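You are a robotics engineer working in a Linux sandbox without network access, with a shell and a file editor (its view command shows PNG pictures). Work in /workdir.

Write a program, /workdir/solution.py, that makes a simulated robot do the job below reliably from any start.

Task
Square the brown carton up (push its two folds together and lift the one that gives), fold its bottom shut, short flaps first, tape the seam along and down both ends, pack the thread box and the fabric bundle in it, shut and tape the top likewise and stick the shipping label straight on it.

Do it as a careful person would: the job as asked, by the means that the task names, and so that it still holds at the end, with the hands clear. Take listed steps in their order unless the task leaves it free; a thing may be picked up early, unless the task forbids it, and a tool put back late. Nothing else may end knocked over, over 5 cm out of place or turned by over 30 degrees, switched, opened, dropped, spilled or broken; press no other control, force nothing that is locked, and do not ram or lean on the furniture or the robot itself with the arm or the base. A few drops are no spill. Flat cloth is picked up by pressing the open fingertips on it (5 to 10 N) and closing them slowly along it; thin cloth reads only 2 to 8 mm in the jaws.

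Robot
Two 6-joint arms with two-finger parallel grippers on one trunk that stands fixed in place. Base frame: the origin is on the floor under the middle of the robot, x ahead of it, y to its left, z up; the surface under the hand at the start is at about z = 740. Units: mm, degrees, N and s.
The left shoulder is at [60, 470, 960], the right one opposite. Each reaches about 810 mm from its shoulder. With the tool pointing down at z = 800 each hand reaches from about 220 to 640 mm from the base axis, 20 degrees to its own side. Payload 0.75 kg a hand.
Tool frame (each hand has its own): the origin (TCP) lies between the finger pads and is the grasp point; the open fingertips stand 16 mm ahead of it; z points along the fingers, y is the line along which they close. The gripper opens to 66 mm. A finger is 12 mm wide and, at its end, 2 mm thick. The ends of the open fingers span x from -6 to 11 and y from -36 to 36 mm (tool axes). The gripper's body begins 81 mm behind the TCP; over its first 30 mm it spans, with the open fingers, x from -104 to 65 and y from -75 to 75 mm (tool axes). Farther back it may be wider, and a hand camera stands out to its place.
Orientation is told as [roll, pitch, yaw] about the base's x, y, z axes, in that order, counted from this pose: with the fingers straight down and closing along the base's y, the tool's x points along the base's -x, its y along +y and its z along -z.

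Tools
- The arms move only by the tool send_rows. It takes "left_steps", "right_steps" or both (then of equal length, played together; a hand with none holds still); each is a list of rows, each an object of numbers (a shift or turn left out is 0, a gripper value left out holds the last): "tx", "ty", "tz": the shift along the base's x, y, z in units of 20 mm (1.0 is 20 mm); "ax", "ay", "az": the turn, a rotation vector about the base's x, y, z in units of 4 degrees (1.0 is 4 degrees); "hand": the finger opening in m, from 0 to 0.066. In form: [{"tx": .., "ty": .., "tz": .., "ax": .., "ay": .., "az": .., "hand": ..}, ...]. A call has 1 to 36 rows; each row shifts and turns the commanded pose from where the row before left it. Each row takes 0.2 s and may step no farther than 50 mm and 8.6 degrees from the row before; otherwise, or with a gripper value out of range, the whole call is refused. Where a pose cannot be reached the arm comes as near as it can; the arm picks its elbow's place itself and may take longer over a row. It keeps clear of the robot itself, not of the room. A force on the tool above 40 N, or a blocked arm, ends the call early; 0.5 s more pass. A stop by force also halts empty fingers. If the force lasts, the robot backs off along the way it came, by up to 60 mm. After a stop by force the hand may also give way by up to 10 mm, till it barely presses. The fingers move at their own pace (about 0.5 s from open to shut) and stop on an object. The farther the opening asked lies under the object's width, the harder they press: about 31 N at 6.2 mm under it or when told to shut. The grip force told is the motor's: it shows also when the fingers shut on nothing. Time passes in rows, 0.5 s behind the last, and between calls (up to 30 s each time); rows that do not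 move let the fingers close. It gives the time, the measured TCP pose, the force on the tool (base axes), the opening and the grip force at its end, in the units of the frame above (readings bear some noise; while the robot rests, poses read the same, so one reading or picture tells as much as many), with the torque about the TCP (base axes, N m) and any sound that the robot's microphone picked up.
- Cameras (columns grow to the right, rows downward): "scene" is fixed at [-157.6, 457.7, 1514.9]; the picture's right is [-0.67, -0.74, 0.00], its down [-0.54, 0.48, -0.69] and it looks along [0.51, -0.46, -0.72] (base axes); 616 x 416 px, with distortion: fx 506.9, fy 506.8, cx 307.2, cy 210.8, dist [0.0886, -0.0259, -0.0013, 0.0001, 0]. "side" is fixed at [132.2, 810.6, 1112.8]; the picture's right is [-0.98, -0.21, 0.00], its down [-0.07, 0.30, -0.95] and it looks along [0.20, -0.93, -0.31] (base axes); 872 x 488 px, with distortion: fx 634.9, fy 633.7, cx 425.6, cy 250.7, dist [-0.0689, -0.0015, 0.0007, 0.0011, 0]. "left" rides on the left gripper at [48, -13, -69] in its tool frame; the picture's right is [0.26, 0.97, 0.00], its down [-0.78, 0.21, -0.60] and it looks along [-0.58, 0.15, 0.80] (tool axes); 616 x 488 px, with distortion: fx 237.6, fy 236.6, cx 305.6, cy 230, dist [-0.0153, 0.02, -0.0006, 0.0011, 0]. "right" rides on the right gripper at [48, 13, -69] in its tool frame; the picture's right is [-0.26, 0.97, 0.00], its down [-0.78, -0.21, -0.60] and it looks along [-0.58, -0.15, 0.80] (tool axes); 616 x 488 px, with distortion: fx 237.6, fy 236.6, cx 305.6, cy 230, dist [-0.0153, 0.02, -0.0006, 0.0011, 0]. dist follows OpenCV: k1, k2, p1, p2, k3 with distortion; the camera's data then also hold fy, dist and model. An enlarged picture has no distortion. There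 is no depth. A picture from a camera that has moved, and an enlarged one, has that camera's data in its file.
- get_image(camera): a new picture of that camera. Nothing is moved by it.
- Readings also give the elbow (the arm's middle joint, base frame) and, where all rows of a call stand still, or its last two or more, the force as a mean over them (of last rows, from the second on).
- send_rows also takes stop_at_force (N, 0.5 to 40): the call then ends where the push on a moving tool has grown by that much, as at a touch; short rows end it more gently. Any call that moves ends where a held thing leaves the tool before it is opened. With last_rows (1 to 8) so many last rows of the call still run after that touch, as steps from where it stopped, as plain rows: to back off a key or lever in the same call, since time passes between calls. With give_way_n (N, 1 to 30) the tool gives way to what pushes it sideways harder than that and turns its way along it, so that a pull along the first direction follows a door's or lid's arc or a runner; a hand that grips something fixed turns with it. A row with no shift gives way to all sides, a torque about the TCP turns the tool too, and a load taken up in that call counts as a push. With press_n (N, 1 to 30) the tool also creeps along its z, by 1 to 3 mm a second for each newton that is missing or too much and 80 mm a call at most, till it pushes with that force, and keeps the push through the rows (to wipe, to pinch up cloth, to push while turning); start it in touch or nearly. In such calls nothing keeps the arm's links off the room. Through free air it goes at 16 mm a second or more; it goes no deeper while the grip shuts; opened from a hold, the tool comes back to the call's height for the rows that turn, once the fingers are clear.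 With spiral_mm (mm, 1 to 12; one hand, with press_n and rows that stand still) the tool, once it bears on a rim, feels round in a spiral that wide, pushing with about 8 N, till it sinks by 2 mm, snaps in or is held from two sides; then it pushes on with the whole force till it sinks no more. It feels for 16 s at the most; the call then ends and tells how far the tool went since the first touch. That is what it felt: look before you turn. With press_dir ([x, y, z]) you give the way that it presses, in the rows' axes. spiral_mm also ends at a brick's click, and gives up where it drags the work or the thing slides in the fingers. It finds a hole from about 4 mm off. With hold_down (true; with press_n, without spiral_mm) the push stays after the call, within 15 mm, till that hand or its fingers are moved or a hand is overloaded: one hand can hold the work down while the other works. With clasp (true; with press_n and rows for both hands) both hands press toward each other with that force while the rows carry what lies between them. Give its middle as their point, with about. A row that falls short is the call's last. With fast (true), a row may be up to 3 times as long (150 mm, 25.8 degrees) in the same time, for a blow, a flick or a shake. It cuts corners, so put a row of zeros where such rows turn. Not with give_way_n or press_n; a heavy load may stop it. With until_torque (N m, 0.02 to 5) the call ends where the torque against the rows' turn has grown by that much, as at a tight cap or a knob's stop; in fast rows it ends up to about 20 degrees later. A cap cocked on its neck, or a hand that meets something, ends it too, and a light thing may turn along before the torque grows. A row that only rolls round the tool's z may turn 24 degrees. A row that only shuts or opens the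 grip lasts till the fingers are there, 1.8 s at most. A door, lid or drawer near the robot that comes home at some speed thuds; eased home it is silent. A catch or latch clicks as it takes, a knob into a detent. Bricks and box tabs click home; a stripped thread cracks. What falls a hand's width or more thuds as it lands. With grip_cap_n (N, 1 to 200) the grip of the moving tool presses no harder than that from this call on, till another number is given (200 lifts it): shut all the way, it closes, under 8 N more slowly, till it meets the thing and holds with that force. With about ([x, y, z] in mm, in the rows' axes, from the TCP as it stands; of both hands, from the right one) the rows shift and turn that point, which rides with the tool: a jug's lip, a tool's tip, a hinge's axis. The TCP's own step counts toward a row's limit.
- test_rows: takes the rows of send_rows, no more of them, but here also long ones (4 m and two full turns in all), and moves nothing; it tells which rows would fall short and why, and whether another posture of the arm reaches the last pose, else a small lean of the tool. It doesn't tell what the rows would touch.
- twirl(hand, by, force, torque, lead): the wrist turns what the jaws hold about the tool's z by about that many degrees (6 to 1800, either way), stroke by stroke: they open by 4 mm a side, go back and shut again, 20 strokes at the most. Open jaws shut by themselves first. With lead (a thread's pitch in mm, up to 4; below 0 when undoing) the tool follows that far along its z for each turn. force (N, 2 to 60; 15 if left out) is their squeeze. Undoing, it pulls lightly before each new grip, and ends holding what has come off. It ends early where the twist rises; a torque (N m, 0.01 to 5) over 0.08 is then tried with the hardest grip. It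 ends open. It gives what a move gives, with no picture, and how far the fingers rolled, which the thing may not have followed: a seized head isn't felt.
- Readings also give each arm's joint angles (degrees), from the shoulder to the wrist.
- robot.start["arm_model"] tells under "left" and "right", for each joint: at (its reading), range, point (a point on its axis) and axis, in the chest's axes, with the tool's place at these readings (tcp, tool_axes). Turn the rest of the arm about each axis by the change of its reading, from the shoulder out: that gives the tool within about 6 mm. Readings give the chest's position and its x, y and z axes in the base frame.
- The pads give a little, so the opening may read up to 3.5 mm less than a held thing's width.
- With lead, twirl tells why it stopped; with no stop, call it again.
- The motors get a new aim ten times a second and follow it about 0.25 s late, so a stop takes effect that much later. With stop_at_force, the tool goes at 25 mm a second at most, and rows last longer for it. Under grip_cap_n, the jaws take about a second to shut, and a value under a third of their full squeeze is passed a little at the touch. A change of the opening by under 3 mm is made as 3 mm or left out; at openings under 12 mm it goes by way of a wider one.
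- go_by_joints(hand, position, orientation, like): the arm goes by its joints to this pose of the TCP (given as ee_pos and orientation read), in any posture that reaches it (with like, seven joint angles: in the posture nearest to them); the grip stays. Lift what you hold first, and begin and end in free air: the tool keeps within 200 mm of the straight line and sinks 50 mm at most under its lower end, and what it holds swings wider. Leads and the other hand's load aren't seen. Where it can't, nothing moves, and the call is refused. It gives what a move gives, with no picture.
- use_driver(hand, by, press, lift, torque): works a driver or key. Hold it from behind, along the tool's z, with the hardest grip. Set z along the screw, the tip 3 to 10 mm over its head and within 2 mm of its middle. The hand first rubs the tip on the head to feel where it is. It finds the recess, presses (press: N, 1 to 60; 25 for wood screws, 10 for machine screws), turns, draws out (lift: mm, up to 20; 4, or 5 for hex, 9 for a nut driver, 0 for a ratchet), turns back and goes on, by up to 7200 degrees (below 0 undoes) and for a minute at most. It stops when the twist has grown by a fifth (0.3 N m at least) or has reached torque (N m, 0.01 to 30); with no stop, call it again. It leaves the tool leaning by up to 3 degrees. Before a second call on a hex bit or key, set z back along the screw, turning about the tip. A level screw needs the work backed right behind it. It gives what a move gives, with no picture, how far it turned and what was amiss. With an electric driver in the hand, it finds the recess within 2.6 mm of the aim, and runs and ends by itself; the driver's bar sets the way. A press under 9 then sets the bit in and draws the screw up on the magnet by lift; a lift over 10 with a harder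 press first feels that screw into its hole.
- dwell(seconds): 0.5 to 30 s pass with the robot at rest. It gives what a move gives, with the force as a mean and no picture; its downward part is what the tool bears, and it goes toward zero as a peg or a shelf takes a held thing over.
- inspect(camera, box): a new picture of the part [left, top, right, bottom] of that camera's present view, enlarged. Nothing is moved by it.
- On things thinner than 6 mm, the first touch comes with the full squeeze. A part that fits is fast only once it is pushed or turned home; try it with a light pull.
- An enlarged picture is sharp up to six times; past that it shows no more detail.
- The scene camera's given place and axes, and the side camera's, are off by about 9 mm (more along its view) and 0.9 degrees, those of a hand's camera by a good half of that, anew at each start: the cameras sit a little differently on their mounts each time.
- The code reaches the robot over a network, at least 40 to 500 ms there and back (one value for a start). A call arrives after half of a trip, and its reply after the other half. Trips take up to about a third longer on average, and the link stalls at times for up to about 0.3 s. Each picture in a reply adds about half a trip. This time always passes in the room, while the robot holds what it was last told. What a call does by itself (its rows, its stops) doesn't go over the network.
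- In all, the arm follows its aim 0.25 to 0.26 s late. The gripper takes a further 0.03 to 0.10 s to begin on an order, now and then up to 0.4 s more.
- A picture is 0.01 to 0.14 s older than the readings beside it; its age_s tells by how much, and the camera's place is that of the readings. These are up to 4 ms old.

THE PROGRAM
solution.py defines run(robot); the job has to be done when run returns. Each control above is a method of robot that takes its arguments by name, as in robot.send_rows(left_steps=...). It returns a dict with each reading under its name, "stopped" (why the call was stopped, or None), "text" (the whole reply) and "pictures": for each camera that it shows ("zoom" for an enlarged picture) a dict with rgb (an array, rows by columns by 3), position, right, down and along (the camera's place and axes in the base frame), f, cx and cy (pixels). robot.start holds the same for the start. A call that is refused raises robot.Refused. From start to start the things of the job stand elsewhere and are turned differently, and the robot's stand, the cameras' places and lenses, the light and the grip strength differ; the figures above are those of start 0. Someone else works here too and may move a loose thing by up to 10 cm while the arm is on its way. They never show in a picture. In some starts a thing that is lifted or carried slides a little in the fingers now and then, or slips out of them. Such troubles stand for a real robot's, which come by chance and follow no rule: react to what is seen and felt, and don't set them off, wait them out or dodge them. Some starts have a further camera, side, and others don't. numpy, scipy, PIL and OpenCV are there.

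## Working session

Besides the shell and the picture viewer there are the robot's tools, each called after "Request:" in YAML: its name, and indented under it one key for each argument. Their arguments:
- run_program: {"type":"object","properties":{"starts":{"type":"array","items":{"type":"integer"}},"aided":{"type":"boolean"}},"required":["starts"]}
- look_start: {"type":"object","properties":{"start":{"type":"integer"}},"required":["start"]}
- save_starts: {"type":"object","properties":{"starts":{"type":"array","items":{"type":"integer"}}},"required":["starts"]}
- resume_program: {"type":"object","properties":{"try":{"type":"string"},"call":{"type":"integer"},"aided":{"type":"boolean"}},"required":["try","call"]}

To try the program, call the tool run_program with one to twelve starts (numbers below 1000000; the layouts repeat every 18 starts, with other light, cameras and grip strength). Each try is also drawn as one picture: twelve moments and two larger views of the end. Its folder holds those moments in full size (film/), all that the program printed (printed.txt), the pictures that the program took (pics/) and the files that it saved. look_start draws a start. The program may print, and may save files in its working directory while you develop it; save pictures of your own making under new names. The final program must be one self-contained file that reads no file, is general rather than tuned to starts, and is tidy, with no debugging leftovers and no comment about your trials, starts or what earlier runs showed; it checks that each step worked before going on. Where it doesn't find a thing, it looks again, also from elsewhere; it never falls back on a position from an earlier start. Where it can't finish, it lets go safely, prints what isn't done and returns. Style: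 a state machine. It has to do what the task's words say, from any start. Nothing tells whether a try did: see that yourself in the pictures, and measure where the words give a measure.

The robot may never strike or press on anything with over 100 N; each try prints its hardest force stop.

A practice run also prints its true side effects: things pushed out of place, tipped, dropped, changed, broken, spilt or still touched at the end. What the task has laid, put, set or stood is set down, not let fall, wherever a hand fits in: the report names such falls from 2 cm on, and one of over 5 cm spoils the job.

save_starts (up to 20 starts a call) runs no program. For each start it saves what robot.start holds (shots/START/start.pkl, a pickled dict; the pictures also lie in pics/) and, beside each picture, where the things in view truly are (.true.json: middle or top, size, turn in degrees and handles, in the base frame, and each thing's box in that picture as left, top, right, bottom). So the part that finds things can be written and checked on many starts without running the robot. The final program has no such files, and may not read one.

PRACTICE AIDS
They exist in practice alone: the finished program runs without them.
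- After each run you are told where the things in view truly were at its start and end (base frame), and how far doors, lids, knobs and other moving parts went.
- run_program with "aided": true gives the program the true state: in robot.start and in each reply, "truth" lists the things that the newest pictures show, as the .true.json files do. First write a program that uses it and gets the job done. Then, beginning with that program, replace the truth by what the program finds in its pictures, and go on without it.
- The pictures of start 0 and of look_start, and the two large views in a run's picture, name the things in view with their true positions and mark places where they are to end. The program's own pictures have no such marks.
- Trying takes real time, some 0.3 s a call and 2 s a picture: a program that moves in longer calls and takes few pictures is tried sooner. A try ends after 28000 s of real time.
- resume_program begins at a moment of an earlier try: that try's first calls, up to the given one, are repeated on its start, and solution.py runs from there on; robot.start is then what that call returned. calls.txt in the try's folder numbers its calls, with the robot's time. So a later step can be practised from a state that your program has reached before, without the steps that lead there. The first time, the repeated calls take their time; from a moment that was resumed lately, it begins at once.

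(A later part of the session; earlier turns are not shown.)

Request:
run_program:
  starts: [3,5,6,7,9,11,12,14]
  aided: true

```text
start 3: the program ran to its end; ended at 751 s after 414 calls; force stops 0; side effects: none; picture: runs/081_start3/film.png
truly, at the start (base frame, mm): brown carton middle [362.0, -12.0, 742.0], turned -86.0 degrees; thread box middle [416.0, 289.0, 762.0], turned -97.0 degrees; brown carton inside top [318.0, -15.0, 818.0], turned -86.0 degrees; fabric bundle middle [650.0, -484.0, 759.0], turned 5.0 degrees; shipping label middle [605.0, 284.0, 815.0], turned -114.0 degrees; brown carton back wall middle [372.0, -162.0, 751.0], turned to 178.0 degrees (shut 90.0, open 0.0); brown carton back bottom flap middle [283.0, -167.0, 751.0], turned to 0.0 degrees (shut 90.0, open 0.0); brown carton right bottom flap middle [289.0, -197.0, 744.0], turned to -0.0 degrees (shut 90.0, open 0.0); brown carton back top flap middle [460.0, -156.0, 751.0], turned to 0.0 degrees (shut 90.0, open 0.0); brown carton front bottom flap middle [273.0, -18.0, 742.0], turned to 0.0 degrees (shut 90.0, open 0.0); brown carton left wall middle [360.0, 18.0, 748.0], turned to 2.0 degrees (shut 90.0, open 0.0); brown carton right top flap middle [458.0, -186.0, 744.0], turned to -0.0 degrees (shut 90.0, open 0.0); brown carton left bottom flap middle [275.0, 13.0, 748.0], turned to 0.0 degrees (shut 90.0, open 0.0); brown carton front top flap middle [451.0, -6.0, 742.0], turned to 0.0 degrees (shut 90.0, open 0.0); brown carton left top flap middle [445.0, 23.0, 748.0], turned to 0.0 degrees (shut 90.0, open 0.0); red tape gun middle [473.0, -332.0, 769.0], turned -14.0 degrees
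truly, at the end (base frame, mm): brown carton middle [278.0, -80.0, 866.0], turned -25.0 degrees; thread box middle [416.0, 289.0, 762.0], turned -97.0 degrees; brown carton inside top [309.0, -10.0, 911.0], turned -25.0 degrees; fabric bundle middle [650.0, -484.0, 759.0], turned 5.0 degrees; shipping label middle [605.0, 284.0, 815.0], turned -114.0 degrees; brown carton front bottom flap middle [293.0, -45.0, 917.0], turned to 89.7 degrees (shut 90.0, open 0.0); brown carton back bottom flap middle [321.0, 27.0, 917.0], turned to 89.7 degrees (shut 90.0, open 0.0); brown carton left bottom flap middle [245.0, 21.0, 913.0], turned to 89.7 degrees (shut 90.0, open 0.0); brown carton right bottom flap middle [369.0, -39.0, 913.0], turned to 89.7 degrees (shut 90.0, open 0.0); brown carton back wall middle [337.0, 62.0, 866.0], turned to 88.1 degrees (shut 90.0, open 0.0); brown carton left wall middle [210.0, 36.0, 866.0], turned to 91.9 degrees (shut 90.0, open 0.0); brown carton right wall middle [404.0, -53.0, 866.0], turned to 91.9 degrees (shut 90.0, open 0.0); brown carton front top flap middle [278.0, -80.0, 778.0], turned to -0.0 degrees (shut 90.0, open 0.0); brown carton back top flap middle [337.0, 62.0, 778.0], turned to 0.6 degrees (shut 90.0, open 0.0); brown carton left top flap middle [210.0, 36.0, 782.0], turned to -0.0 degrees (shut 90.0, open 0.0); brown carton right top flap middle [404.0, -53.0, 782.0], turned to 0.1 degrees (shut 90.0, open 0.0)
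truly, parts that move: brown carton back wall turns from 90 (shut) to 0 (open) degrees: 178 at the start, 45 to 178 on the way, 88.1 at the end; brown carton back bottom flap turns from 90 (shut) to 0 (open) degrees: 0 at the start, -49.4 to 90.3 on the way, 89.7 at the end; brown carton right bottom flap turns from 90 (shut) to 0 (open) degrees: -0 at the start, -17.7 to 135.4 on the way, 89.7 at the end; brown carton back top flap turns from 90 (shut) to 0 (open) degrees: 0 at the start, -2.4 to 4.6 on the way, 0.6 at the end; brown carton front bottom flap turns from 90 (shut) to 0 (open) degrees: 0 at the start, -70.7 to 90.3 on the way, 89.7 at the end; brown carton left wall turns from 90 (shut) to 0 (open) degrees: 2 at the start, 2 to 135 on the way, 91.9 at the end; brown carton right top flap turns from 90 (shut) to 0 (open) degrees: -0 at the start, -0 to 0.2 on the way, 0.1 at the end; brown carton left bottom flap turns from 90 (shut) to 0 (open) degrees: 0 at the start, -18.4 to 137.4 on the way, 89.7 at the end

start 5: the program ran to its end; ended at 507 s after 244 calls; force stops 0; side effects: none; picture: runs/081_start5/film.png
truly, at the start (base frame, mm): brown carton middle [397.0, 39.0, 742.0], turned -74.0 degrees; thread box middle [403.0, 295.0, 762.0], turned -28.0 degrees; brown carton inside top [354.0, 27.0, 818.0], turned -74.0 degrees; fabric bundle middle [568.0, -511.0, 759.0], turned -1.0 degrees; shipping label middle [677.0, 245.0, 815.0], turned -60.0 degrees; brown carton back bottom flap middle [352.0, -129.0, 751.0], turned to 0.0 degrees (shut 90.0, open 0.0); brown carton right bottom flap middle [363.0, -157.0, 744.0], turned to -0.0 degrees (shut 90.0, open 0.0); brown carton back wall middle [437.0, -106.0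, 751.0], turned to 178.0 degrees (shut 90.0, open 0.0); brown carton right wall middle [445.0, -135.0, 744.0], turned to 2.0 degrees (shut 90.0, open 0.0); brown carton front bottom flap middle [311.0, 15.0, 742.0], turned to 0.0 degrees (shut 90.0, open 0.0); brown carton left wall middle [389.0, 68.0, 748.0], turned to 2.0 degrees (shut 90.0, open 0.0); brown carton left bottom flap middle [307.0, 45.0, 748.0], turned to 0.0 degrees (shut 90.0, open 0.0); brown carton left top flap middle [470.0, 91.0, 748.0], turned to 0.0 degrees (shut 90.0, open 0.0); brown carton back top flap middle [523.0, -82.0, 751.0], turned to 0.0 degrees (shut 90.0, open 0.0); brown carton front top flap middle [482.0, 63.0, 742.0], turned to 0.0 degrees (shut 90.0, open 0.0); red tape gun middle [453.0, -343.0, 769.0], turned 15.0 degrees
truly, at the end (base frame, mm): brown carton middle [279.0, -80.0, 866.0], turned -23.0 degrees; thread box middle [403.0, 295.0, 762.0], turned -28.0 degrees; brown carton inside top [309.0, -10.0, 911.0], turned -23.0 degrees; fabric bundle middle [568.0, -511.0, 759.0], turned -1.0 degrees; shipping label middle [677.0, 245.0, 815.0], turned -60.0 degrees; brown carton back bottom flap middle [318.0, 28.0, 917.0], turned to 89.8 degrees (shut 90.0, open 0.0); brown carton front bottom flap middle [294.0, -45.0, 917.0], turned to 89.8 degrees (shut 90.0, open 0.0); brown carton left bottom flap middle [243.0, 20.0, 913.0], turned to 89.7 degrees (shut 90.0, open 0.0); brown carton right bottom flap middle [369.0, -36.0, 913.0], turned to 89.7 degrees (shut 90.0, open 0.0); brown carton back wall middle [333.0, 64.0, 866.0], turned to 87.7 degrees (shut 90.0, open 0.0); brown carton left wall middle [208.0, 33.0, 866.0], turned to 92.3 degrees (shut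 90.0, open 0.0); brown carton right wall middle [405.0, -50.0, 866.0], turned to 92.3 degrees (shut 90.0, open 0.0); brown carton back top flap middle [333.0, 63.0, 778.0], turned to 1.0 degrees (shut 90.0, open 0.0); brown carton front top flap middle [279.0, -80.0, 778.0], turned to -0.0 degrees (shut 90.0, open 0.0); brown carton left top flap middle [208.0, 33.0, 782.0], turned to 0.8 degrees (shut 90.0, open 0.0); brown carton right top flap middle [405.0, -50.0, 782.0], turned to 0.0 degrees (shut 90.0, open 0.0)
truly, parts that move: brown carton back bottom flap turns from 90 (shut) to 0 (open) degrees: 0 at the start, -49.3 to 90.3 on the way, 89.8 at the end; brown carton right bottom flap turns from 90 (shut) to 0 (open) degrees: -0 at the start, -19.1 to 136.7 on the way, 89.7 at the end; brown carton back wall turns from 90 (shut) to 0 (open) degrees: 178 at the start, 45 to 178 on the way, 87.7 at the end; brown carton right wall turns from 90 (shut) to 0 (open) degrees: 2 at the start, 2 to 135 on the way, 92.3 at the end; brown carton front bottom flap turns from 90 (shut) to 0 (open) degrees: 0 at the start, -70.8 to 90.3 on the way, 89.8 at the end; brown carton left wall turns from 90 (shut) to 0 (open) degrees: 2 at the start, 2 to 135 on the way, 92.3 at the end; brown carton left bottom flap turns from 90 (shut) to 0 (open) degrees: 0 at the start, -20.1 to 130.8 on the way, 89.7 at the end; brown carton left top flap turns from 90 (shut) to 0 (open) degrees: 0 at the start, 0 to 0.8 on the way, 0.8 at the end

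start 6: the program ran to its end; ended at 1322 s after 726 calls; force stops 0; side effects: mo carton front top is still touched; picture: runs/081_start6/film.png
truly, at the start (base frame, mm): brown carton middle [474.0, 30.0, 742.0], turned -80.0 degrees; thread box middle [564.0, 232.0, 762.0], turned -7.0 degrees; brown carton inside top [430.0, 22.0, 818.0], turned -80.0 degrees; fabric bundle middle [538.0, -492.0, 759.0], turned 11.0 degrees; shipping label middle [690.0, 297.0, 815.0], turned -93.0 degrees; brown carton back bottom flap middle [413.0, -134.0, 751.0], turned to 0.0 degrees (shut 90.0, open 0.0); brown carton left bottom flap middle [385.0, 44.0, 748.0], turned to 0.0 degrees (shut 90.0, open 0.0); brown carton right bottom flap middle [422.0, -162.0, 744.0], turned to -0.0 degrees (shut 90.0, open 0.0); brown carton front bottom flap middle [387.0, 14.0, 742.0], turned to 0.0 degrees (shut 90.0, open 0.0); brown carton left wall middle [469.0, 59.0, 748.0], turned to 2.0 degrees (shut 90.0, open 0.0); brown carton back wall middle [501.0, -118.0, 751.0], turned to 178.0 degrees (shut 90.0, open 0.0); brown carton right wall middle [506.0, -148.0, 744.0], turned to 2.0 degrees (shut 90.0, open 0.0); brown carton left top flap middle [553.0, 74.0, 748.0], turned to 0.0 degrees (shut 90.0, open 0.0); brown carton back top flap middle [588.0, -102.0, 751.0], turned to 0.0 degrees (shut 90.0, open 0.0); brown carton front top flap middle [562.0, 45.0, 742.0], turned to 0.0 degrees (shut 90.0, open 0.0); brown carton right top flap middle [590.0, -132.0, 744.0], turned to -0.0 degrees (shut 90.0, open 0.0)
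truly, at the end (base frame, mm): brown carton middle [393.0, -100.0, 792.0], turned 161.0 degrees; thread box middle [402.0, -69.0, 769.0], turned -19.0 degrees; brown carton inside top [418.0, -27.0, 748.0], turned 161.0 degrees; fabric bundle middle [431.0, 16.0, 766.0], turned -18.0 degrees; shipping label middle [690.0, 297.0, 815.0], turned -93.0 degrees; brown carton right top flap middle [355.0, -7.0, 839.0], turned to 90.0 degrees (shut 90.0, open 0.0); brown carton front top flap middle [406.0, -64.0, 843.0], turned to 90.3 degrees (shut 90.0, open 0.0); brown carton left top flap middle [486.0, -49.0, 839.0], turned to 90.0 degrees (shut 90.0, open 0.0); brown carton right wall middle [319.0, 7.0, 792.0], turned to 91.7 degrees (shut 90.0, open 0.0); brown carton back top flap middle [435.0, 8.0, 843.0], turned to 89.9 degrees (shut 90.0, open 0.0); brown carton left wall middle [521.0, -63.0, 792.0], turned to 91.7 degrees (shut 90.0, open 0.0); brown carton right bottom flap middle [355.0, -7.0, 745.0], turned to 89.8 degrees (shut 90.0, open 0.0); brown carton left bottom flap middle [486.0, -49.0, 745.0], turned to 89.8 degrees (shut 90.0, open 0.0); brown carton back wall middle [448.0, 44.0, 792.0], turned to 88.3 degrees (shut 90.0, open 0.0); brown carton front bottom flap middle [406.0, -64.0, 742.0], turned to 90.1 degrees (shut 90.0, open 0.0); brown carton back bottom flap middle [435.0, 8.0, 742.0], turned to 90.1 degrees (shut 90.0, open 0.0)
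truly, parts that move: brown carton back bottom flap turns from 90 (shut) to 0 (open) degrees: 0 at the start, -50 to 90.4 on the way, 90.1 at the end; brown carton left bottom flap turns from 90 (shut) to 0 (open) degrees: 0 at the start, -19.4 to 130.8 on the way, 89.8 at the end; brown carton right bottom flap turns from 90 (shut) to 0 (open) degrees: -0 at the start, -18.9 to 135.4 on the way, 89.8 at the end; brown carton front bottom flap turns from 90 (shut) to 0 (open) degrees: 0 at the start, -70.7 to 90.3 on the way, 90.1 at the end; brown carton left wall turns from 90 (shut) to 0 (open) degrees: 2 at the start, 2 to 135 on the way, 91.7 at the end; brown carton back wall turns from 90 (shut) to 0 (open) degrees: 178 at the start, 45 to 178 on the way, 88.3 at the end; brown carton right wall turns from 90 (shut) to 0 (open) degrees: 2 at the start, 2 to 135 on the way, 91.7 at the end; brown carton left top flap turns from 90 (shut) to 0 (open) degrees: 0 at the start, 0 to 118.5 on the way, 90 at the end

start 7: the program ran to its end; ended at 208 s after 161 calls; force stops 0; side effects: none; picture: runs/081_start7/film.png
truly, at the start (base frame, mm): brown carton middle [472.0, 78.0, 742.0], turned -89.0 degrees; thread box middle [398.0, 299.0, 762.0], turned -66.0 degrees; brown carton inside top [427.0, 77.0, 818.0], turned -89.0 degrees; fabric bundle middle [520.0, -457.0, 759.0], turned -173.0 degrees; shipping label middle [639.0, 310.0, 815.0], turned -102.0 degrees; brown carton left bottom flap middle [386.0, 106.0, 748.0], turned to 0.0 degrees (shut 90.0, open 0.0); brown carton front bottom flap middle [383.0, 76.0, 742.0], turned to 0.0 degrees (shut 90.0, open 0.0); brown carton left wall middle [471.0, 108.0, 748.0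], turned to 2.0 degrees (shut 90.0, open 0.0); brown carton back bottom flap middle [386.0, -74.0, 751.0], turned to 0.0 degrees (shut 90.0, open 0.0); brown carton left top flap middle [556.0, 109.0, 748.0], turned to 0.0 degrees (shut 90.0, open 0.0); brown carton back wall middle [474.0, -72.0, 751.0], turned to 178.0 degrees (shut 90.0, open 0.0); brown carton front top flap middle [561.0, 79.0, 742.0], turned to 0.0 degrees (shut 90.0, open 0.0); brown carton right wall middle [475.0, -103.0, 744.0], turned to 2.0 degrees (shut 90.0, open 0.0); label feeder middle [664.0, 305.0, 777.0], turned -102.0 degrees; brown carton back top flap middle [563.0, -71.0, 751.0], turned to 0.0 degrees (shut 90.0, open 0.0)
truly, at the end (base frame, mm): brown carton middle [434.0, 10.0, 742.0], turned -90.0 degrees; thread box middle [398.0, 299.0, 762.0], turned -66.0 degrees; brown carton inside top [389.0, 10.0, 818.0], turned -90.0 degrees; fabric bundle middle [520.0, -457.0, 759.0], turned -173.0 degrees; shipping label middle [639.0, 310.0, 815.0], turned -102.0 degrees; brown carton back bottom flap middle [345.0, -141.0, 751.0], turned to 0.4 degrees (shut 90.0, open 0.0); brown carton left bottom flap middle [348.0, 39.0, 748.0], turned to 0.1 degrees (shut 90.0, open 0.0); brown carton front bottom flap middle [345.0, 9.0, 742.0], turned to 0.1 degrees (shut 90.0, open 0.0); brown carton back wall middle [434.0, -140.0, 751.0], turned to 178.0 degrees (shut 90.0, open 0.0); brown carton right wall middle [434.0, -170.0, 744.0], turned to 2.0 degrees (shut 90.0, open 0.0); brown carton left wall middle [433.0, 40.0, 748.0], turned to 2.0 degrees (shut 90.0, open 0.0); brown carton back top flap middle [523.0, -140.0, 751.0], turned to 0.4 degrees (shut 90.0, open 0.0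)
truly, parts that move: brown carton left bottom flap turns from 90 (shut) to 0 (open) degrees: 0 at the start, 0 to 0.1 on the way, 0.1 at the end; brown carton front bottom flap turns from 90 (shut) to 0 (open) degrees: 0 at the start, 0 to 0.1 on the way, 0.1 at the end; brown carton left wall turns from 90 (shut) to 0 (open) degrees: 2 at the start, 2 to 2 on the way, 2 at the end; brown carton back bottom flap turns from 90 (shut) to 0 (open) degrees: 0 at the start, 0 to 0.4 on the way, 0.4 at the end; brown carton left top flap turns from 90 (shut) to 0 (open) degrees: 0 at the start, 0 to 0.1 on the way, 0.1 at the end; brown carton back wall turns from 90 (shut) to 0 (open) degrees: 178 at the start, 178 to 178 on the way, 178 at the end; brown carton front top flap turns from 90 (shut) to 0 (open) degrees: 0 at the start, 0 to 0.1 on the way, 0 at the end; brown carton right wall turns from 90 (shut) to 0 (open) degrees: 2 at the start, 2 to 2 on the way, 2 at the end

start 9: the program ran to its end; ended at 1165 s after 584 calls; force stops 0; side effects: mo carton front top is still touched; picture: runs/081_start9/film.png
truly, at the start (base frame, mm): brown carton middle [390.0, 3.0, 742.0], turned -111.0 degrees; thread box middle [341.0, 289.0, 762.0], turned -83.0 degrees; brown carton inside top [348.0, 19.0, 818.0], turned -111.0 degrees; fabric bundle middle [465.0, -490.0, 759.0], turned 2.0 degrees; shipping label middle [485.0, 275.0, 815.0], turned -90.0 degrees; brown carton back wall middle [337.0, -137.0, 751.0], turned to 178.0 degrees (shut 90.0, open 0.0); brown carton back bottom flap middle [254.0, -106.0, 751.0], turned to 0.0 degrees (shut 90.0, open 0.0); brown carton back top flap middle [420.0, -169.0, 751.0], turned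 to 0.0 degrees (shut 90.0, open 0.0); brown carton right bottom flap middle [247.0, -135.0, 744.0], turned to -0.0 degrees (shut 90.0, open 0.0); brown carton left bottom flap middle [321.0, 61.0, 748.0], turned to 0.0 degrees (shut 90.0, open 0.0); brown carton front bottom flap middle [307.0, 34.0, 742.0], turned to 0.0 degrees (shut 90.0, open 0.0); brown carton left wall middle [401.0, 31.0, 748.0], turned to 2.0 degrees (shut 90.0, open 0.0); brown carton front top flap middle [473.0, -29.0, 742.0], turned to 0.0 degrees (shut 90.0, open 0.0); brown carton left top flap middle [480.0, 1.0, 748.0], turned to 0.0 degrees (shut 90.0, open 0.0); red tape gun middle [374.0, -366.0, 769.0], turned 10.0 degrees; label feeder middle [511.0, 275.0, 777.0], turned -90.0 degrees
truly, at the end (base frame, mm): brown carton middle [405.0, -111.0, 792.0], turned 161.0 degrees; thread box middle [416.0, -84.0, 769.0], turned -19.0 degrees; brown carton inside top [430.0, -39.0, 748.0], turned 161.0 degrees; fabric bundle middle [441.0, 3.0, 766.0], turned -20.0 degrees; shipping label middle [485.0, 275.0, 815.0], turned -90.0 degrees; brown carton right top flap middle [368.0, -18.0, 839.0], turned to 90.0 degrees (shut 90.0, open 0.0); brown carton front top flap middle [418.0, -75.0, 843.0], turned to 90.3 degrees (shut 90.0, open 0.0); brown carton left top flap middle [498.0, -61.0, 839.0], turned to 90.0 degrees (shut 90.0, open 0.0); brown carton right wall middle [332.0, -4.0, 792.0], turned to 91.7 degrees (shut 90.0, open 0.0); brown carton back top flap middle [448.0, -4.0, 843.0], turned to 90.3 degrees (shut 90.0, open 0.0); brown carton left wall middle [533.0, -75.0, 792.0], turned to 91.7 degrees (shut 90.0, open 0.0); brown carton right bottom flap middle [368.0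, -18.0, 745.0], turned to 89.7 degrees (shut 90.0, open 0.0); brown carton left bottom flap middle [498.0, -61.0, 745.0], turned to 89.7 degrees (shut 90.0, open 0.0); brown carton front bottom flap middle [418.0, -75.0, 742.0], turned to 90.0 degrees (shut 90.0, open 0.0); brown carton back wall middle [460.0, 32.0, 792.0], turned to 88.3 degrees (shut 90.0, open 0.0); brown carton back bottom flap middle [448.0, -4.0, 742.0], turned to 90.0 degrees (shut 90.0, open 0.0)
truly, parts that move: brown carton back wall turns from 90 (shut) to 0 (open) degrees: 178 at the start, 45 to 178 on the way, 88.3 at the end; brown carton back bottom flap turns from 90 (shut) to 0 (open) degrees: 0 at the start, -48.6 to 90.3 on the way, 90 at the end; brown carton back top flap turns from 90 (shut) to 0 (open) degrees: 0 at the start, -48 to 90.4 on the way, 90.3 at the end; brown carton right bottom flap turns from 90 (shut) to 0 (open) degrees: -0 at the start, -17 to 133.1 on the way, 89.7 at the end; brown carton left bottom flap turns from 90 (shut) to 0 (open) degrees: 0 at the start, -16 to 133.6 on the way, 89.7 at the end; brown carton front bottom flap turns from 90 (shut) to 0 (open) degrees: 0 at the start, -71.2 to 90.4 on the way, 90 at the end; brown carton left wall turns from 90 (shut) to 0 (open) degrees: 2 at the start, 2 to 135 on the way, 91.7 at the end; brown carton front top flap turns from 90 (shut) to 0 (open) degrees: 0 at the start, -70.3 to 90.3 on the way, 90.3 at the end

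start 11: the program ran to its end; ended at 1020 s after 435 calls; force stops 0; side effects: none; picture: runs/081_start11/film.png
truly, at the start (base frame, mm): thread box middle [363.0, 278.0, 762.0], turned -160.0 degrees; brown carton inside top [473.0, 73.0, 818.0], turned -173.0 degrees; fabric bundle middle [465.0, -490.0, 759.0], turned 2.0 degrees; shipping label middle [485.0, 275.0, 815.0], turned -90.0 degrees; brown carton back top flap middle [340.0, -77.0, 751.0], turned to 0.0 degrees (shut 90.0, open 0.0); brown carton right top flap middle [309.0, -77.0, 744.0], turned to -0.0 degrees (shut 90.0, open 0.0); brown carton back wall middle [329.0, 11.0, 751.0], turned to 178.0 degrees (shut 90.0, open 0.0); brown carton front top flap middle [489.0, -59.0, 742.0], turned to 0.0 degrees (shut 90.0, open 0.0); brown carton back bottom flap middle [319.0, 99.0, 751.0], turned to 0.0 degrees (shut 90.0, open 0.0); brown carton left top flap middle [518.0, -52.0, 748.0], turned to 0.0 degrees (shut 90.0, open 0.0); label feeder middle [511.0, 275.0, 777.0], turned -90.0 degrees; brown carton right bottom flap middle [289.0, 92.0, 744.0], turned to -0.0 degrees (shut 90.0, open 0.0); brown carton left wall middle [508.0, 32.0, 748.0], turned to 2.0 degrees (shut 90.0, open 0.0); brown carton front bottom flap middle [468.0, 117.0, 742.0], turned to 0.0 degrees (shut 90.0, open 0.0); brown carton left bottom flap middle [498.0, 117.0, 748.0], turned to 0.0 degrees (shut 90.0, open 0.0); red tape gun middle [374.0, -366.0, 769.0], turned 10.0 degrees
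truly, at the end (base frame, mm): brown carton middle [316.0, -78.0, 792.0], turned 155.0 degrees; thread box middle [327.0, -53.0, 769.0], turned 155.0 degrees; brown carton inside top [348.0, -9.0, 748.0], turned 155.0 degrees; fabric bundle middle [363.0, 28.0, 766.0], turned -24.0 degrees; shipping label middle [485.0, 275.0, 815.0], turned -90.0 degrees; brown carton front top flap middle [329.0, -51.0, 866.0], turned to 52.7 degrees (shut 90.0, open 0.0); brown carton back top flap middle [371.0, 32.0, 866.0], turned to 52.7 degrees (shut 90.0, open 0.0); brown carton right top flap middle [287.0, 18.0, 840.0], turned to 88.5 degrees (shut 90.0, open 0.0); brown carton left top flap middle [413.0, -37.0, 840.0], turned to 88.5 degrees (shut 90.0, open 0.0); brown carton right wall middle [253.0, 35.0, 792.0], turned to 91.7 degrees (shut 90.0, open 0.0); brown carton back wall middle [384.0, 59.0, 792.0], turned to 88.3 degrees (shut 90.0, open 0.0); brown carton left wall middle [447.0, -54.0, 792.0], turned to 91.7 degrees (shut 90.0, open 0.0); brown carton right bottom flap middle [287.0, 18.0, 745.0], turned to 89.7 degrees (shut 90.0, open 0.0); brown carton front bottom flap middle [332.0, -44.0, 742.0], turned to 90.0 degrees (shut 90.0, open 0.0); brown carton back bottom flap middle [368.0, 25.0, 742.0], turned to 90.0 degrees (shut 90.0, open 0.0); brown carton left bottom flap middle [413.0, -37.0, 745.0], turned to 89.7 degrees (shut 90.0, open 0.0)
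truly, parts that move: brown carton back top flap turns from 90 (shut) to 0 (open) degrees: 0 at the start, -48.6 to 90.3 on the way, 52.7 at the end; brown carton right top flap turns from 90 (shut) to 0 (open) degrees: -0 at the start, -0 to 117.7 on the way, 88.5 at the end; brown carton back wall turns from 90 (shut) to 0 (open) degrees: 178 at the start, 45 to 178 on the way, 88.3 at the end; brown carton front top flap turns from 90 (shut) to 0 (open) degrees: 0 at the start, -71.2 to 90.3 on the way, 52.7 at the end; brown carton back bottom flap turns from 90 (shut) to 0 (open) degrees: 0 at the start, -49.3 to 90.4 on the way, 90 at the end; brown carton left top flap turns from 90 (shut) to 0 (open) degrees: 0 at the start, 0 to 121.2 on the way, 88.5 at the end; brown carton right bottom flap turns from 90 (shut) to 0 (open) degrees: -0 at the start, -19.2 to 135.9 on the way, 89.7 at the end; brown carton left wall turns from 90 (shut) to 0 (open) degrees: 2 at the start, 2 to 135 on the way, 91.7 at the end

start 12: the program ran to its end; ended at 1037 s after 551 calls; force stops 0; side effects: mo carton back top is still touched; mo carton front top is still touched; picture: runs/081_start12/film.png
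truly, at the start (base frame, mm): brown carton middle [411.0, 19.0, 742.0], turned -87.0 degrees; thread box middle [359.0, 307.0, 762.0], turned -58.0 degrees; brown carton inside top [366.0, 17.0, 818.0], turned -87.0 degrees; fabric bundle middle [584.0, -406.0, 759.0], turned -94.0 degrees; shipping label middle [485.0, 275.0, 815.0], turned -90.0 degrees; brown carton back bottom flap middle [329.0, -135.0, 751.0], turned to 0.0 degrees (shut 90.0, open 0.0); label feeder middle [511.0, 275.0, 777.0], turned -90.0 degrees; brown carton right bottom flap middle [335.0, -165.0, 744.0], turned to -0.0 degrees (shut 90.0, open 0.0); brown carton back wall middle [418.0, -130.0, 751.0], turned to 178.0 degrees (shut 90.0, open 0.0); brown carton right wall middle [419.0, -161.0, 744.0], turned to 2.0 degrees (shut 90.0, open 0.0); brown carton left wall middle [409.0, 49.0, 748.0], turned to 2.0 degrees (shut 90.0, open 0.0); brown carton left bottom flap middle [325.0, 45.0, 748.0], turned to 0.0 degrees (shut 90.0, open 0.0); brown carton front bottom flap middle [322.0, 15.0, 742.0], turned to 0.0 degrees (shut 90.0, open 0.0); brown carton back top flap middle [507.0, -126.0, 751.0], turned to 0.0 degrees (shut 90.0, open 0.0); brown carton left top flap middle [494.0, 53.0, 748.0], turned to 0.0 degrees (shut 90.0, open 0.0); brown carton right top flap middle [504.0, -157.0, 744.0], turned to -0.0 degrees (shut 90.0, open 0.0)
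truly, at the end (base frame, mm): brown carton middle [388.0, -115.0, 792.0], turned 160.0 degrees; thread box middle [399.0, -87.0, 769.0], turned -20.0 degrees; brown carton inside top [414.0, -43.0, 748.0], turned 160.0 degrees; fabric bundle middle [431.0, -13.0, 766.0], turned 155.0 degrees; shipping label middle [485.0, 275.0, 815.0], turned -90.0 degrees; brown carton right top flap middle [351.0, -21.0, 839.0], turned to 90.0 degrees (shut 90.0, open 0.0); brown carton left top flap middle [481.0, -66.0, 839.0], turned to 90.0 degrees (shut 90.0, open 0.0); brown carton front top flap middle [401.0, -79.0, 843.0], turned to 90.3 degrees (shut 90.0, open 0.0); brown carton back top flap middle [432.0, -7.0, 849.0], turned to 81.3 degrees (shut 90.0, open 0.0); brown carton right wall middle [316.0, -6.0, 792.0], turned to 91.5 degrees (shut 90.0, open 0.0); brown carton left wall middle [516.0, -80.0, 792.0], turned to 91.5 degrees (shut 90.0, open 0.0); brown carton right bottom flap middle [351.0, -21.0, 745.0], turned to 89.7 degrees (shut 90.0, open 0.0); brown carton left bottom flap middle [481.0, -66.0, 745.0], turned to 89.7 degrees (shut 90.0, open 0.0); brown carton back wall middle [445.0, 28.0, 792.0], turned to 88.5 degrees (shut 90.0, open 0.0); brown carton front bottom flap middle [401.0, -79.0, 742.0], turned to 90.0 degrees (shut 90.0, open 0.0); brown carton back bottom flap middle [431.0, -8.0, 742.0], turned to 90.0 degrees (shut 90.0, open 0.0)
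truly, parts that move: brown carton back bottom flap turns from 90 (shut) to 0 (open) degrees: 0 at the start, -48.9 to 90.3 on the way, 90 at the end; brown carton right bottom flap turns from 90 (shut) to 0 (open) degrees: -0 at the start, -17.5 to 131.8 on the way, 89.7 at the end; brown carton back wall turns from 90 (shut) to 0 (open) degrees: 178 at the start, 45 to 178 on the way, 88.5 at the end; brown carton right wall turns from 90 (shut) to 0 (open) degrees: 2 at the start, 2 to 135 on the way, 91.5 at the end; brown carton left wall turns from 90 (shut) to 0 (open) degrees: 2 at the start, 2 to 135 on the way, 91.5 at the end; brown carton left bottom flap turns from 90 (shut) to 0 (open) degrees: 0 at the start, -17.3 to 134.1 on the way, 89.7 at the end; brown carton front bottom flap turns from 90 (shut) to 0 (open) degrees: 0 at the start, -71 to 90.4 on the way, 90 at the end; brown carton back top flap turns from 90 (shut) to 0 (open) degrees: 0 at the start, -48.4 to 90.3 on the way, 81.3 at the end

start 14: the program ran to its end; ended at 964 s after 526 calls; force stops 3, the hardest at 48 N; side effects: mo carton front top is still touched; picture: runs/081_start14/film.png
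truly, at the start (base frame, mm): brown carton middle [379.0, 52.0, 742.0], turned -75.0 degrees; thread box middle [523.0, 310.0, 762.0], turned -128.0 degrees; brown carton inside top [335.0, 40.0, 818.0], turned -75.0 degrees; fabric bundle middle [493.0, -507.0, 759.0], turned 6.0 degrees; shipping label middle [662.0, 246.0, 815.0], turned -72.0 degrees; brown carton back bottom flap middle [331.0, -116.0, 751.0], turned to 0.0 degrees (shut 90.0, open 0.0); brown carton left wall middle [371.0, 81.0, 748.0], turned to 2.0 degrees (shut 90.0, open 0.0); brown carton back wall middle [417.0, -93.0, 751.0], turned to 178.0 degrees (shut 90.0, open 0.0); brown carton left top flap middle [453.0, 102.0, 748.0], turned to 0.0 degrees (shut 90.0, open 0.0); brown carton front top flap middle [464.0, 74.0, 742.0], turned to 0.0 degrees (shut 90.0, open 0.0); brown carton left bottom flap middle [289.0, 59.0, 748.0], turned to 0.0 degrees (shut 90.0, open 0.0); brown carton front bottom flap middle [293.0, 29.0, 742.0], turned to 0.0 degrees (shut 90.0, open 0.0); brown carton back top flap middle [503.0, -71.0, 751.0], turned to 0.0 degrees (shut 90.0, open 0.0); red tape gun middle [470.0, -341.0, 769.0], turned 11.0 degrees; label feeder middle [687.0, 254.0, 777.0], turned -72.0 degrees
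truly, at the end (base frame, mm): brown carton middle [406.0, -103.0, 792.0], turned 163.0 degrees; thread box middle [417.0, -73.0, 769.0], turned 165.0 degrees; brown carton inside top [428.0, -30.0, 748.0], turned 163.0 degrees; fabric bundle middle [438.0, 12.0, 766.0], turned -17.0 degrees; shipping label middle [662.0, 246.0, 815.0], turned -72.0 degrees; brown carton right top flap middle [364.0, -12.0, 839.0], turned to 90.0 degrees (shut 90.0, open 0.0); brown carton front top flap middle [417.0, -67.0, 843.0], turned to 90.3 degrees (shut 90.0, open 0.0); brown carton left top flap middle [496.0, -49.0, 839.0], turned to 90.0 degrees (shut 90.0, open 0.0); brown carton right wall middle [328.0, 1.0, 792.0], turned to 91.7 degrees (shut 90.0, open 0.0); brown carton back top flap middle [444.0, 6.0, 843.0], turned to 90.0 degrees (shut 90.0, open 0.0); brown carton left wall middle [533.0, -61.0, 792.0], turned to 91.7 degrees (shut 90.0, open 0.0); brown carton left bottom flap middle [496.0, -49.0, 745.0], turned to 89.7 degrees (shut 90.0, open 0.0); brown carton front bottom flap middle [417.0, -67.0, 742.0], turned to 90.0 degrees (shut 90.0, open 0.0); brown carton back wall middle [455.0, 43.0, 792.0], turned to 88.3 degrees (shut 90.0, open 0.0); brown carton back bottom flap middle [444.0, 6.0, 742.0], turned to 90.0 degrees (shut 90.0, open 0.0); red tape gun middle [472.0, -205.0, 769.0], turned -140.0 degrees
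truly, parts that move: brown carton back bottom flap turns from 90 (shut) to 0 (open) degrees: 0 at the start, -48.9 to 90.3 on the way, 90 at the end; brown carton left wall turns from 90 (shut) to 0 (open) degrees: 2 at the start, 2 to 135 on the way, 91.7 at the end; brown carton back wall turns from 90 (shut) to 0 (open) degrees: 178 at the start, 45 to 178 on the way, 88.3 at the end; brown carton left top flap turns from 90 (shut) to 0 (open) degrees: 0 at the start, 0 to 121.7 on the way, 90 at the end; brown carton front top flap turns from 90 (shut) to 0 (open) degrees: 0 at the start, -71.4 to 90.4 on the way, 90.3 at the end; brown carton left bottom flap turns from 90 (shut) to 0 (open) degrees: 0 at the start, -19.7 to 134.8 on the way, 89.7 at the end; brown carton front bottom flap turns from 90 (shut) to 0 (open) degrees: 0 at the start, -71.7 to 90.4 on the way, 90 at the end; brown carton back top flap turns from 90 (shut) to 0 (open) degrees: 0 at the start, -48.3 to 90.4 on the way, 90 at the end
```

```bash
cd /workdir; for s in 3 5 6 7 9 11 12 14; do echo "--- $s"; grep -v '^  [a-zA-Z0-9]' runs/081_start$s/log.txt | grep -v '^   L\|^      T\|^   (no\|heard\|look_at_carton #' | sed 's/^== //; s/ # [0-9]* t /@/' | tr '\n' ';' | cut -c1-2200; echo; done
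```

```text
--- 3
place_flat@9;snap_open@29;snap_open@67;place_flat@102;snap_open@124;square_up@159;stand_tube@197;place_carton@224;fold_short_flaps@259;fold_long_flaps@292;hand_over@339;take_gun@345;tape_seam@371;tape_seam: the tape did not stick to the far end;leave_seam@388;return_gun@394;hold_shut@419;hand_over@433;take_gun@438;tape_seam@464;tape_seam: the roller missed the top;leave_seam@489;return_gun@495;hold_shut@519;hand_over@533;take_gun@539;tape_seam@562;tape_seam: the tape gun does not sit in the hand as it should;leave_seam@610;return_gun@615;slide_carton@640;slide_carton@666;slide_carton@694;slide_carton@723;slide_carton@751;STOPPED;

--- 5
place_flat@9;snap_open@30;square_up@74;stand_tube@118;place_carton@149;fold_short_flaps@186;fold_long_flaps@221;hand_over@270;take_gun@276;tape_seam@306;tape_seam: the tape did not stick along the seam;leave_seam@360;return_gun@368;slide_carton@395;slide_carton: the carton is no longer where it was;start_over@404;slide_carton@418;slide_carton@446;slide_carton@476;slide_carton@506;STOPPED;

--- 6
place_flat@9;snap_open@29;snap_open@73;snap_open@107;square_up@151;stand_tube@195;place_carton@224;fold_short_flaps@261;fold_long_flaps@293;hand_over@344;take_gun@351;tape_seam@382;tape_seam: the tape did not stick along the seam;leave_seam@433;return_gun@441;hold_shut@464;hand_over@479;take_gun@486;tape_seam@513;leave_seam@575;return_gun@582;turn_over@608;stand_on_bottom@641;place_carton@670;pack@702;pack@751;fold_short_flaps@796;fold_long_flaps@829;hand_over@876;take_gun@884;tape_seam@909;tape_seam: the tape did not stick along the seam;leave_seam@939;return_gun@946;hold_shut@970;hand_over@984;take_gun@990;tape_seam@1017;tape_seam: the tape did not stick along the seam;leave_seam@1046;return_gun@1053;hold_shut@1080;hand_over@1094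;take_gun@1102;tape_seam@1130;tape_seam: the tape did not stick along the seam;leave_seam@1161;return_gun@1168;hold_shut@1194;hand_over@1209;take_gun@1216;tape_seam@1244;tape_seam: the tape did not stick along the seam;leave_seam@1275;return_gun@1282;hold_shut@1308;hand_over@1322;STOPPED;

--- 7
place_flat@11;snap_open@29;snap_open@67;place_flat@104;snap_open@122;place_flat@158;snap_open@177;snap_open@207;STOPPED;

--- 9
place_flat@9;snap_open@32;square_up@76;stand_tube@119;place_carton@146;fold_short_flaps@184;fold_long_flaps@218;hand_over@267;take_gun@273;tape_seam@300;leave_seam@366;return_gun@373;turn_over@396;stand_on_bottom@427;place_carton@456;pack@488;pack@534;fold_short_flaps@580;fold_long_flaps@612;hand_over@660;take_gun@667;tape_seam@693;tape_seam: the tape did not stick to the near end;leave_seam@752;return_gun@761;hold_shut@787;hand_over@803;take_gun@809;tape_seam@835;tape_seam: the tape did not stick along the seam;leave_seam@867;return_gun@875;hold_shut@902;hand_over@918;take_gun@924;tape_seam@949;tape_seam: the tape did not stick to the near end;leave_seam@1008;return_gun@1017;hold_shut@1043;hand_over@1058;take_gun@1066;tape_seam@1092;tape_seam: the roller missed the top;leave_seam@1118;return_gun@1125;hold_shut@1150;hand_over@1165;STOPPED;

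--- 11
place_flat@12;snap_open@41;square_up@85;stand_tube@140;place_carton@173;fold_short_flaps@215;fold_long_flaps@255;hand_over@308;take_gun@316;tape_seam@346;leave_seam@426;return_gun@434;turn_over@462;stand_on_bottom@499;place_carton@532;pack@569;pack@622;fold_short_flaps@677;fold_long_flaps@712;hand_over@767;take_gun@775;tape_seam@807;tape_seam: the tape did not stick along the seam;leave_seam@846;return_gun@856;slide_carton@885;slide_carton@918;slide_carton@951;slide_carton@986;slide_carton@1018;STOPPED;

--- 12
place_flat@8;snap_open@27;square_up@62;stand_tube@102;place_carton@126;fold_short_flaps@159;fold_long_flaps@191;hand_over@237;take_gun@243;  !! 147 ['stopped in row 11 (right hand): the held thing left the tool; the commanded pose is now th'];take_gun: a thing slipped out of the fingers;lift_gun@266;start_over@266;hold_shut@278;hand_over@291;take_gun@296;tape_seam@320;leave_seam@382;return_gun@387;turn_over@412;stand_on_bottom@442;place_carton@469;pack@499;  !! 276 ['stopped in row 5 (left hand): the held thing left the tool; the commanded pose is now the '];pack: a thing slipped out of the fingers;put_back@516;start_over@516;pack@524;pack@560;fold_short_flaps@606;fold_long_flaps@634;hand_over@678;take_gun@685;tape_seam@710;tape_seam: the tape did not stick to the far end;leave_seam@726;return_gun@732;hold_shut@757;hand_over@769;take_gun@776;tape_seam@800;tape_seam: the tape did not stick to the far end;leave_seam@816;return_gun@822;hold_shut@846;hand_over@858;take_gun@864;tape_seam@888;tape_seam: the tape did not stick to the far end;leave_seam@904;return_gun@910;hold_shut@935;hand_over@947;take_gun@954;tape_seam@978;tape_seam: the tape did not stick to the far end;leave_seam@994;return_gun@999;hold_shut@1024;hand_over@1037;STOPPED;

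--- 14
place_flat@9;snap_open@27;square_up@65;stand_tube@107;place_carton@133;fold_short_flaps@168;fold_long_flaps@201;hand_over@248;take_gun@254;tape_seam@281;leave_seam@342;return_gun@348;turn_over@372;stand_on_bottom@404;place_carton@430;pack@460;pack@508;fold_short_flaps@555;fold_long_flaps@584;hand_over@630;take_gun@637;tape_seam@660;tape_seam: the tape did not stick along the seam;leave_seam@689;return_gun@696;hold_shut@721;hand_over@734;take_gun@741;tape_seam@766;tape_seam: the tape did not stick along the seam;leave_seam@796;return_gun@804;hold_shut@828;hand_over@840;take_gun@846;tape_seam@873;  !! 471 ['stopped in row 7 (right hand): the held thing left the tool; the commanded pose is now the'];tape_seam: a thing slipped out of the fingers;leave_seam@879;start_over@879;hold_shut@893;hand_over@906;take_gun@913;  !! 505 ['stopped in row 3 (right hand): the force on the tool passed its limit at 43 N (the reading'];  !! 508 ['stopped in row 3 (right hand): the force on the tool passed its limit at 40 N (the reading'];  !! 509 ['stopped in row 9 (right hand): the force on the tool passed its limit at 48 N (the reading'];take_gun: met something at the tape gun;lift_gun@937;start_over@937;hold_shut@950;hand_over@964;STOPPED;
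```

```bash
cd /workdir; cat dev/tp.py; cat dev/ex.py | head -60; awk '/^== tape_seam/{p=1} /^== (return_gun|start_over)/{p=0} p' runs/081_start12/log.txt | cut -c1-230 | head -80
```

```text
"""tp.py run a b : true roller pose in the carton frame at each call"""
exec(open('/workdir/dev/vz.py').read())
def rd(o,h): return Pose(o[h+'_ee_pos'],Rotation.from_euler('xyz',o[h+'_orientation'],degrees=True).as_matrix()@DOWN)
def rows(run,a,b,C=None):
    C=C or xl.load('/workdir/runs/'+run); B=None; B0=None
    for i in range(a,min(b,len(C))):
        n,kw,o=C[i]
        if n!='send_rows': continue
        T={t['name']:t for t in o['truth']}; t=T.get('red tape gun')
        try: B=parse(T)[0]
        except Exception: pass
        if not t or B is None: continue
        B0=B0 or B
        d=B.R.T@(vec(*t['centre'])-vec(*t['handles'][0])); c=B.inv()(t['centre'])
        psi=np.degrees(np.arctan2(-d[0],-d[2]))+10.4; side=np.degrees(np.arcsin(d[1]/np.linalg.norm(d)))
        r=c+rx(side)@ry(psi)@NOSE_DOWN@ROLLER
        m=B0.inv()@B
        yield i,o,r,psi,side,f"{i} roller {I(r-(0,0,CARD))} psi {psi:.0f} side {side:.0f} g{o['right_grip_width']} tq{np.linalg.norm(o['right_ft_torque']):.1f} box {I(m.p)} {m.yaw:.0f} {o.get('heard') or ''} {(o['stopped'] or '')[:50]}"
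if __name__=='__main__' and len(sys.argv)>3:
    for k in range(1,len(sys.argv),3):
        print(sys.argv[k])
        for *_,s in rows(sys.argv[k],int(sys.argv[k+1]),int(sys.argv[k+2])): print(' ',s)
"""experiment helpers on top of src/"""
import sys,glob,os,pickle,time
sys.path.insert(0,'/workdir/dev')
for f in sorted(glob.glob('/workdir/src/*.py')): exec(compile(open(f).read(),f,'exec'))
import xl
from xl import Rec,log,zoom,brief
np.set_printoptions(precision=1,suppress=True,linewidth=170)
def I(v): return ' '.join(str(int(round(x))) for x in np.ravel(v))
def show(A,tag='',hands=HANDS):
    t=f"{tag}#{getattr(A.robot,'_n','')}"
    for h in hands: t+=f" | {h[0]} tip {I(A.tip(h))} lead {I(A.lead(h))} F {I(A.force[h])} g{A.opening[h]:.0f}"
    print(t)
def truth(A,tag='',cams=('side',),extra=()):
    T={}
    for c in cams:
        for t in A.robot.get_image(camera=c).get('truth',[]): T[t['name']]=t
    brief({'truth':list(T.values())},'   T '+tag)
    for n,t in T.items():
        if any(e in n for e in extra): print('     ',{k:v for k,v in t.items() if k not in('box','shut_open','moves')})
    return T
def startno(): return int(os.getcwd().split('start')[-1])
def wall(T):
    for n in('left wall','right wall'):
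        if 'brown carton '+n in T: return T['brown carton '+n]['now']
    return 180-T['brown carton back wall']['now']
def lean(h,t,x): return axes((0,-SIDE[h]*sin(t),-cos(t)),x=x)
def tube(T):
    """carton pose from truth: x along long side (left wall +), y front->back, z to the top flaps; skew"""
    g=lambda n: vec(*T['brown carton'+n]['centre']) if 'brown carton'+n in T else None
    f,b,l,r=g(''),g(' back wall'),g(' left wall'),g(' right wall')
    c=(f+b)/2 if f is not None and b is not None else (l+r)/2
    y=unit(b-f) if f is not None and b is not None else None
    x=unit(l-r) if l is not None and r is not None else unit(l-c) if l is not None else unit(c-r)
    z=unit(np.cross(x,y)); return Pose(c,axes(z,x=x))
def tb(A,tag,cams=('scene','side')):
    T={}
    for c in cams:
        for t in A.robot.get_image(camera=c).get('truth',[]): T[t['name']]=t
    s=' '.join(''.join(w[0] for w in n.replace('back','k').split()[2:])+f"={t['now']:.0f}" for n,t in sorted(T.items()) if n.startswith('brown carton') and 'now' in t and (abs(t['now'])>1.5))
    try: B=tube(T); print('   T',tag,'c',I(B.p),'x',I(100*B.R[:,0]),'z',I(100*B.R[:,2]),s); T['B']=B
    except Exception as e: print('   T',tag,s,'nopose')
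    return T
def gunpose(A,T,tag=''):
    """gun pose from truth (centre, handle point) and the closing axis; returns it and the tool's pose in it"""
    t=T.get('red tape gun')
    if t is None: print('     no gun'); return None,None
    c=vec(*t['centre']); d=c-vec(*t['handles'][0]); y=-A.at['right'].R[:,1]
    z=unit(np.cross(d,y)); R=axes(z,x=d)@rz(-heading((88,17))); G=Pose(c,R); H=G.inv()@A.at['right']
    print('     gun',tag,'roller',I(G(ROLLER)),'x',I(100*R[:,0]),'z',I(100*R[:,2]),'tilt',t['tilt'],'tcp in gun',I(H.p),'alpha',I(heading((-H.R[2,2],H.R[0,2]))),'twist',I(np.degrees(np.arcsin(H.R[0,1]))))
    return G,H
exec(compile(open('/workdir/dev/te.py').read(),'te.py','exec'))
== tape_seam # 176 t 320
  ready#180 | l tip 347 -50 921 lead 0 -1 2 F 0 -1 21 g66 | r tip 530 -122 1060 lead 0 -1 0 F -2 -2 0 g22
   L26 gun alpha 55 tcp -57 -18 5 centre 549 -136 1019 | T [549.0, -135.0, 1017.0]
  !! 183 ['heardrip']
  on far#183 | l tip 353 -47 921 lead -6 -4 2 F -3 7 19 g66 | r tip 514 -118 1056 lead 2 -1 5 F 21 8 0 g22
  !! 184 ['heardrip']
  !! 185 ['heardrip']
  far top#185 | l tip 354 -47 921 lead -7 -4 2 F -1 3 20 g66 | r tip 493 -108 1093 lead 4 -3 2 F 7 -2 -12 g22
  over#189 | l tip 348 -50 920 lead -1 -1 2 F 0 2 20 g66 | r tip 470 -98 1128 lead 0 -1 1 F 15 14 4 g22
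  !! 190 ['heardrip']
  on top#194 | l tip 348 -50 920 lead -1 -1 3 F 0 2 19 g66 | r tip 468 -101 1121 lead 3 2 -2 F -3 -4 17 g22
  !! 195 ['heardrip, rip']
  mid#195 | l tip 348 -49 920 lead -1 -1 3 F -2 2 20 g66 | r tip 389 -71 1120 lead 2 6 -1 F 9 6 20 g22
  !! 196 ['heardrip']
  side#200 | l tip 420 -23 926 lead -3 2 -6 F 6 -4 28 g66 | r tip 387 -70 1120 lead 4 5 -1 F 5 2 15 g22
  !! 201 ['heardrip, rip, rip']
  off#201 | l tip 419 -23 926 lead -2 2 -6 F 4 -2 28 g66 | r tip 255 -10 1110 lead 1 2 2 F 1 -10 9 g23
   L27 gun alpha 55 tcp -56 -18 4 centre 270 -20 1091 | T [271.0, -20.0, 1086.0]
  round#205 | l tip 419 -23 926 lead -2 3 -6 F 1 -1 28 g66 | r tip 133 47 1014 lead 1 -1 -1 F 4 -11 -3 g22
  !! 206 ['heardrip']
  !! 207 ['heardrip']
  edge#207 | l tip 414 -23 926 lead 2 2 -6 F 0 0 27 g66 | r tip 139 43 1008 lead 1 1 0 F -6 4 -2 g22
  !! 208 ['heardrip']
  wall#208 | l tip 413 -23 926 lead 4 3 -6 F 14 -11 30 g66 | r tip 140 43 972 lead 0 1 -3 F -10 2 1 g23
  cut#211 | l tip 419 -22 926 lead -3 1 -6 F 6 -5 29 g66 | r tip 197 20 1023 lead 1 -2 4 F -1 15 -4 g22
== leave_seam # 212 t 382
  !! 214 ['heardsnap']
== tape_seam # 378 t 710
  ready#382 | l tip 359 -28 848 lead 2 2 3 F 1 0 20 g66 | r tip 558 -87 990 lead 0 0 0 F -18 -11 -9 g22
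   L56 gun alpha 51 tcp -58 -18 -1 centre 576 -106 948 | T [576.0, -103.0, 942.0]
  !! 385 ['heardrip']
  on far#385 | l tip 363 -26 848 lead -2 0 3 F -1 1 18 g66 | r tip 541 -81 986 lead 2 -2 6 F 21 8 -4 g22
  !! 386 ['heardsnap, rip']
  !! 388 ['heardrip']
  far top#388 | l tip 364 -25 848 lead -3 -1 3 F 0 0 19 g66 | r tip 520 -73 1027 lead 5 -3 -1 F 6 -2 -12 g23
tape_seam: the tape did not stick to the far end
  trouble#388 | l tip 364 -25 848 lead -3 -1 3 F 0 0 19 g66 | r tip 520 -73 1027 lead 5 -3 -1 F 6 -2 -12 g23
   L57 snap trouble
      T 416 -42 -19 92 90 90 90 90
== leave_seam # 391 t 726
  !! 394 ['heardsnap']
== tape_seam # 425 t 800
  ready#429 | l tip 364 -35 847 lead 2 2 3 F -1 0 20 g66 | r tip 556 -90 988 lead 0 -1 0 F -16 -10 -9 g22
   L64 gun alpha 53 tcp -57 -18 3 centre 576 -106 947 | T [576.0, -103.0, 942.0]
  !! 432 ['heardrip']
  on far#432 | l tip 369 -32 847 lead -3 -1 4 F -2 7 19 g66 | r tip 539 -86 984 lead 3 -2 6 F 23 10 -3 g22
  !! 433 ['heardsnap, rip']
  !! 434 ['heardrip']
  far top#435 | l tip 372 -30 847 lead -5 -2 3 F -1 1 20 g66 | r tip 518 -77 1026 lead 5 -4 -2 F 5 -2 -12 g22
tape_seam: the tape did not stick to the far end
  trouble#435 | l tip 372 -30 847 lead -5 -2 3 F -1 1 20 g66 | r tip 518 -77 1026 lead 5 -4 -2 F 5 -2 -12 g22
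   L65 snap trouble
      T 416 -42 -19 92 90 90 90 90
== leave_seam # 438 t 816
  !! 441 ['heardsnap']
== tape_seam # 471 t 888
  ready#475 | l tip 365 -36 847 lead 2 3 4 F 0 0 20 g66 | r tip 556 -90 989 lead 0 -1 1 F -17 -10 -8 g22
   L72 gun alpha 52 tcp -63 -18 0 centre 575 -108 942 | T [574.0, -106.0, 937.0]
  !! 478 ['heardrip']
  on far#478 | l tip 369 -33 847 lead -3 0 4 F -1 1 18 g66 | r tip 536 -86 989 lead 5 0 6 F 5 -1 -10 g22
  !! 479 ['heardsnap, rip']
  !! 480 ['heardrip']
  far top#481 | l tip 372 -32 847 lead -6 -1 4 F 0 -4 19 g66 | r tip 516 -76 1029 lead 6 -3 1 F 6 -2 -12 g23
tape_seam: the tape did not stick to the far end
  trouble#481 | l tip 372 -32 847 lead -6 -1 4 F 0 -4 19 g66 | r tip 516 -76 1029 lead 6 -3 1 F 6 -2 -12 g23
   L73 snap trouble
      T 416 -44 -20 92 90 90 90 90
== leave_seam # 484 t 904
  !! 487 ['heardsnap']
== tape_seam # 519 t 978
  ready#522 | l tip 364 -35 847 lead 1 2 4 F 1 0 20 g66 | r tip 553 -90 991 lead 2 1 -1 F -17 -10 -8 g22
   L80 gun alpha 52 tcp -57 -18 0 centre 571 -109 949 | T [572.0, -106.0, 945.0]
  !! 525 ['heardrip, snap, rip']
  on far#525 | l tip 370 -32 847 lead -4 -1 4 F -2 7 18 g66 | r tip 537 -86 987 lead 4 0 4 F 18 6 -6 g22
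  !! 526 ['heardsnap, rip']
  !! 527 ['heardrip']
  far top#528 | l tip 371 -31 847 lead -6 -2 4 F -2 6 17 g66 | r tip 517 -77 1025 lead 5 -1 0 F 6 -3 -13 g22
tape_seam: the tape did not stick to the far end
  trouble#528 | l tip 371 -31 847 lead -6 -2 4 F -2 6 17 g66 | r tip 517 -77 1025 lead 5 -1 0 F 6 -3 -13 g22
   L81 snap trouble
```

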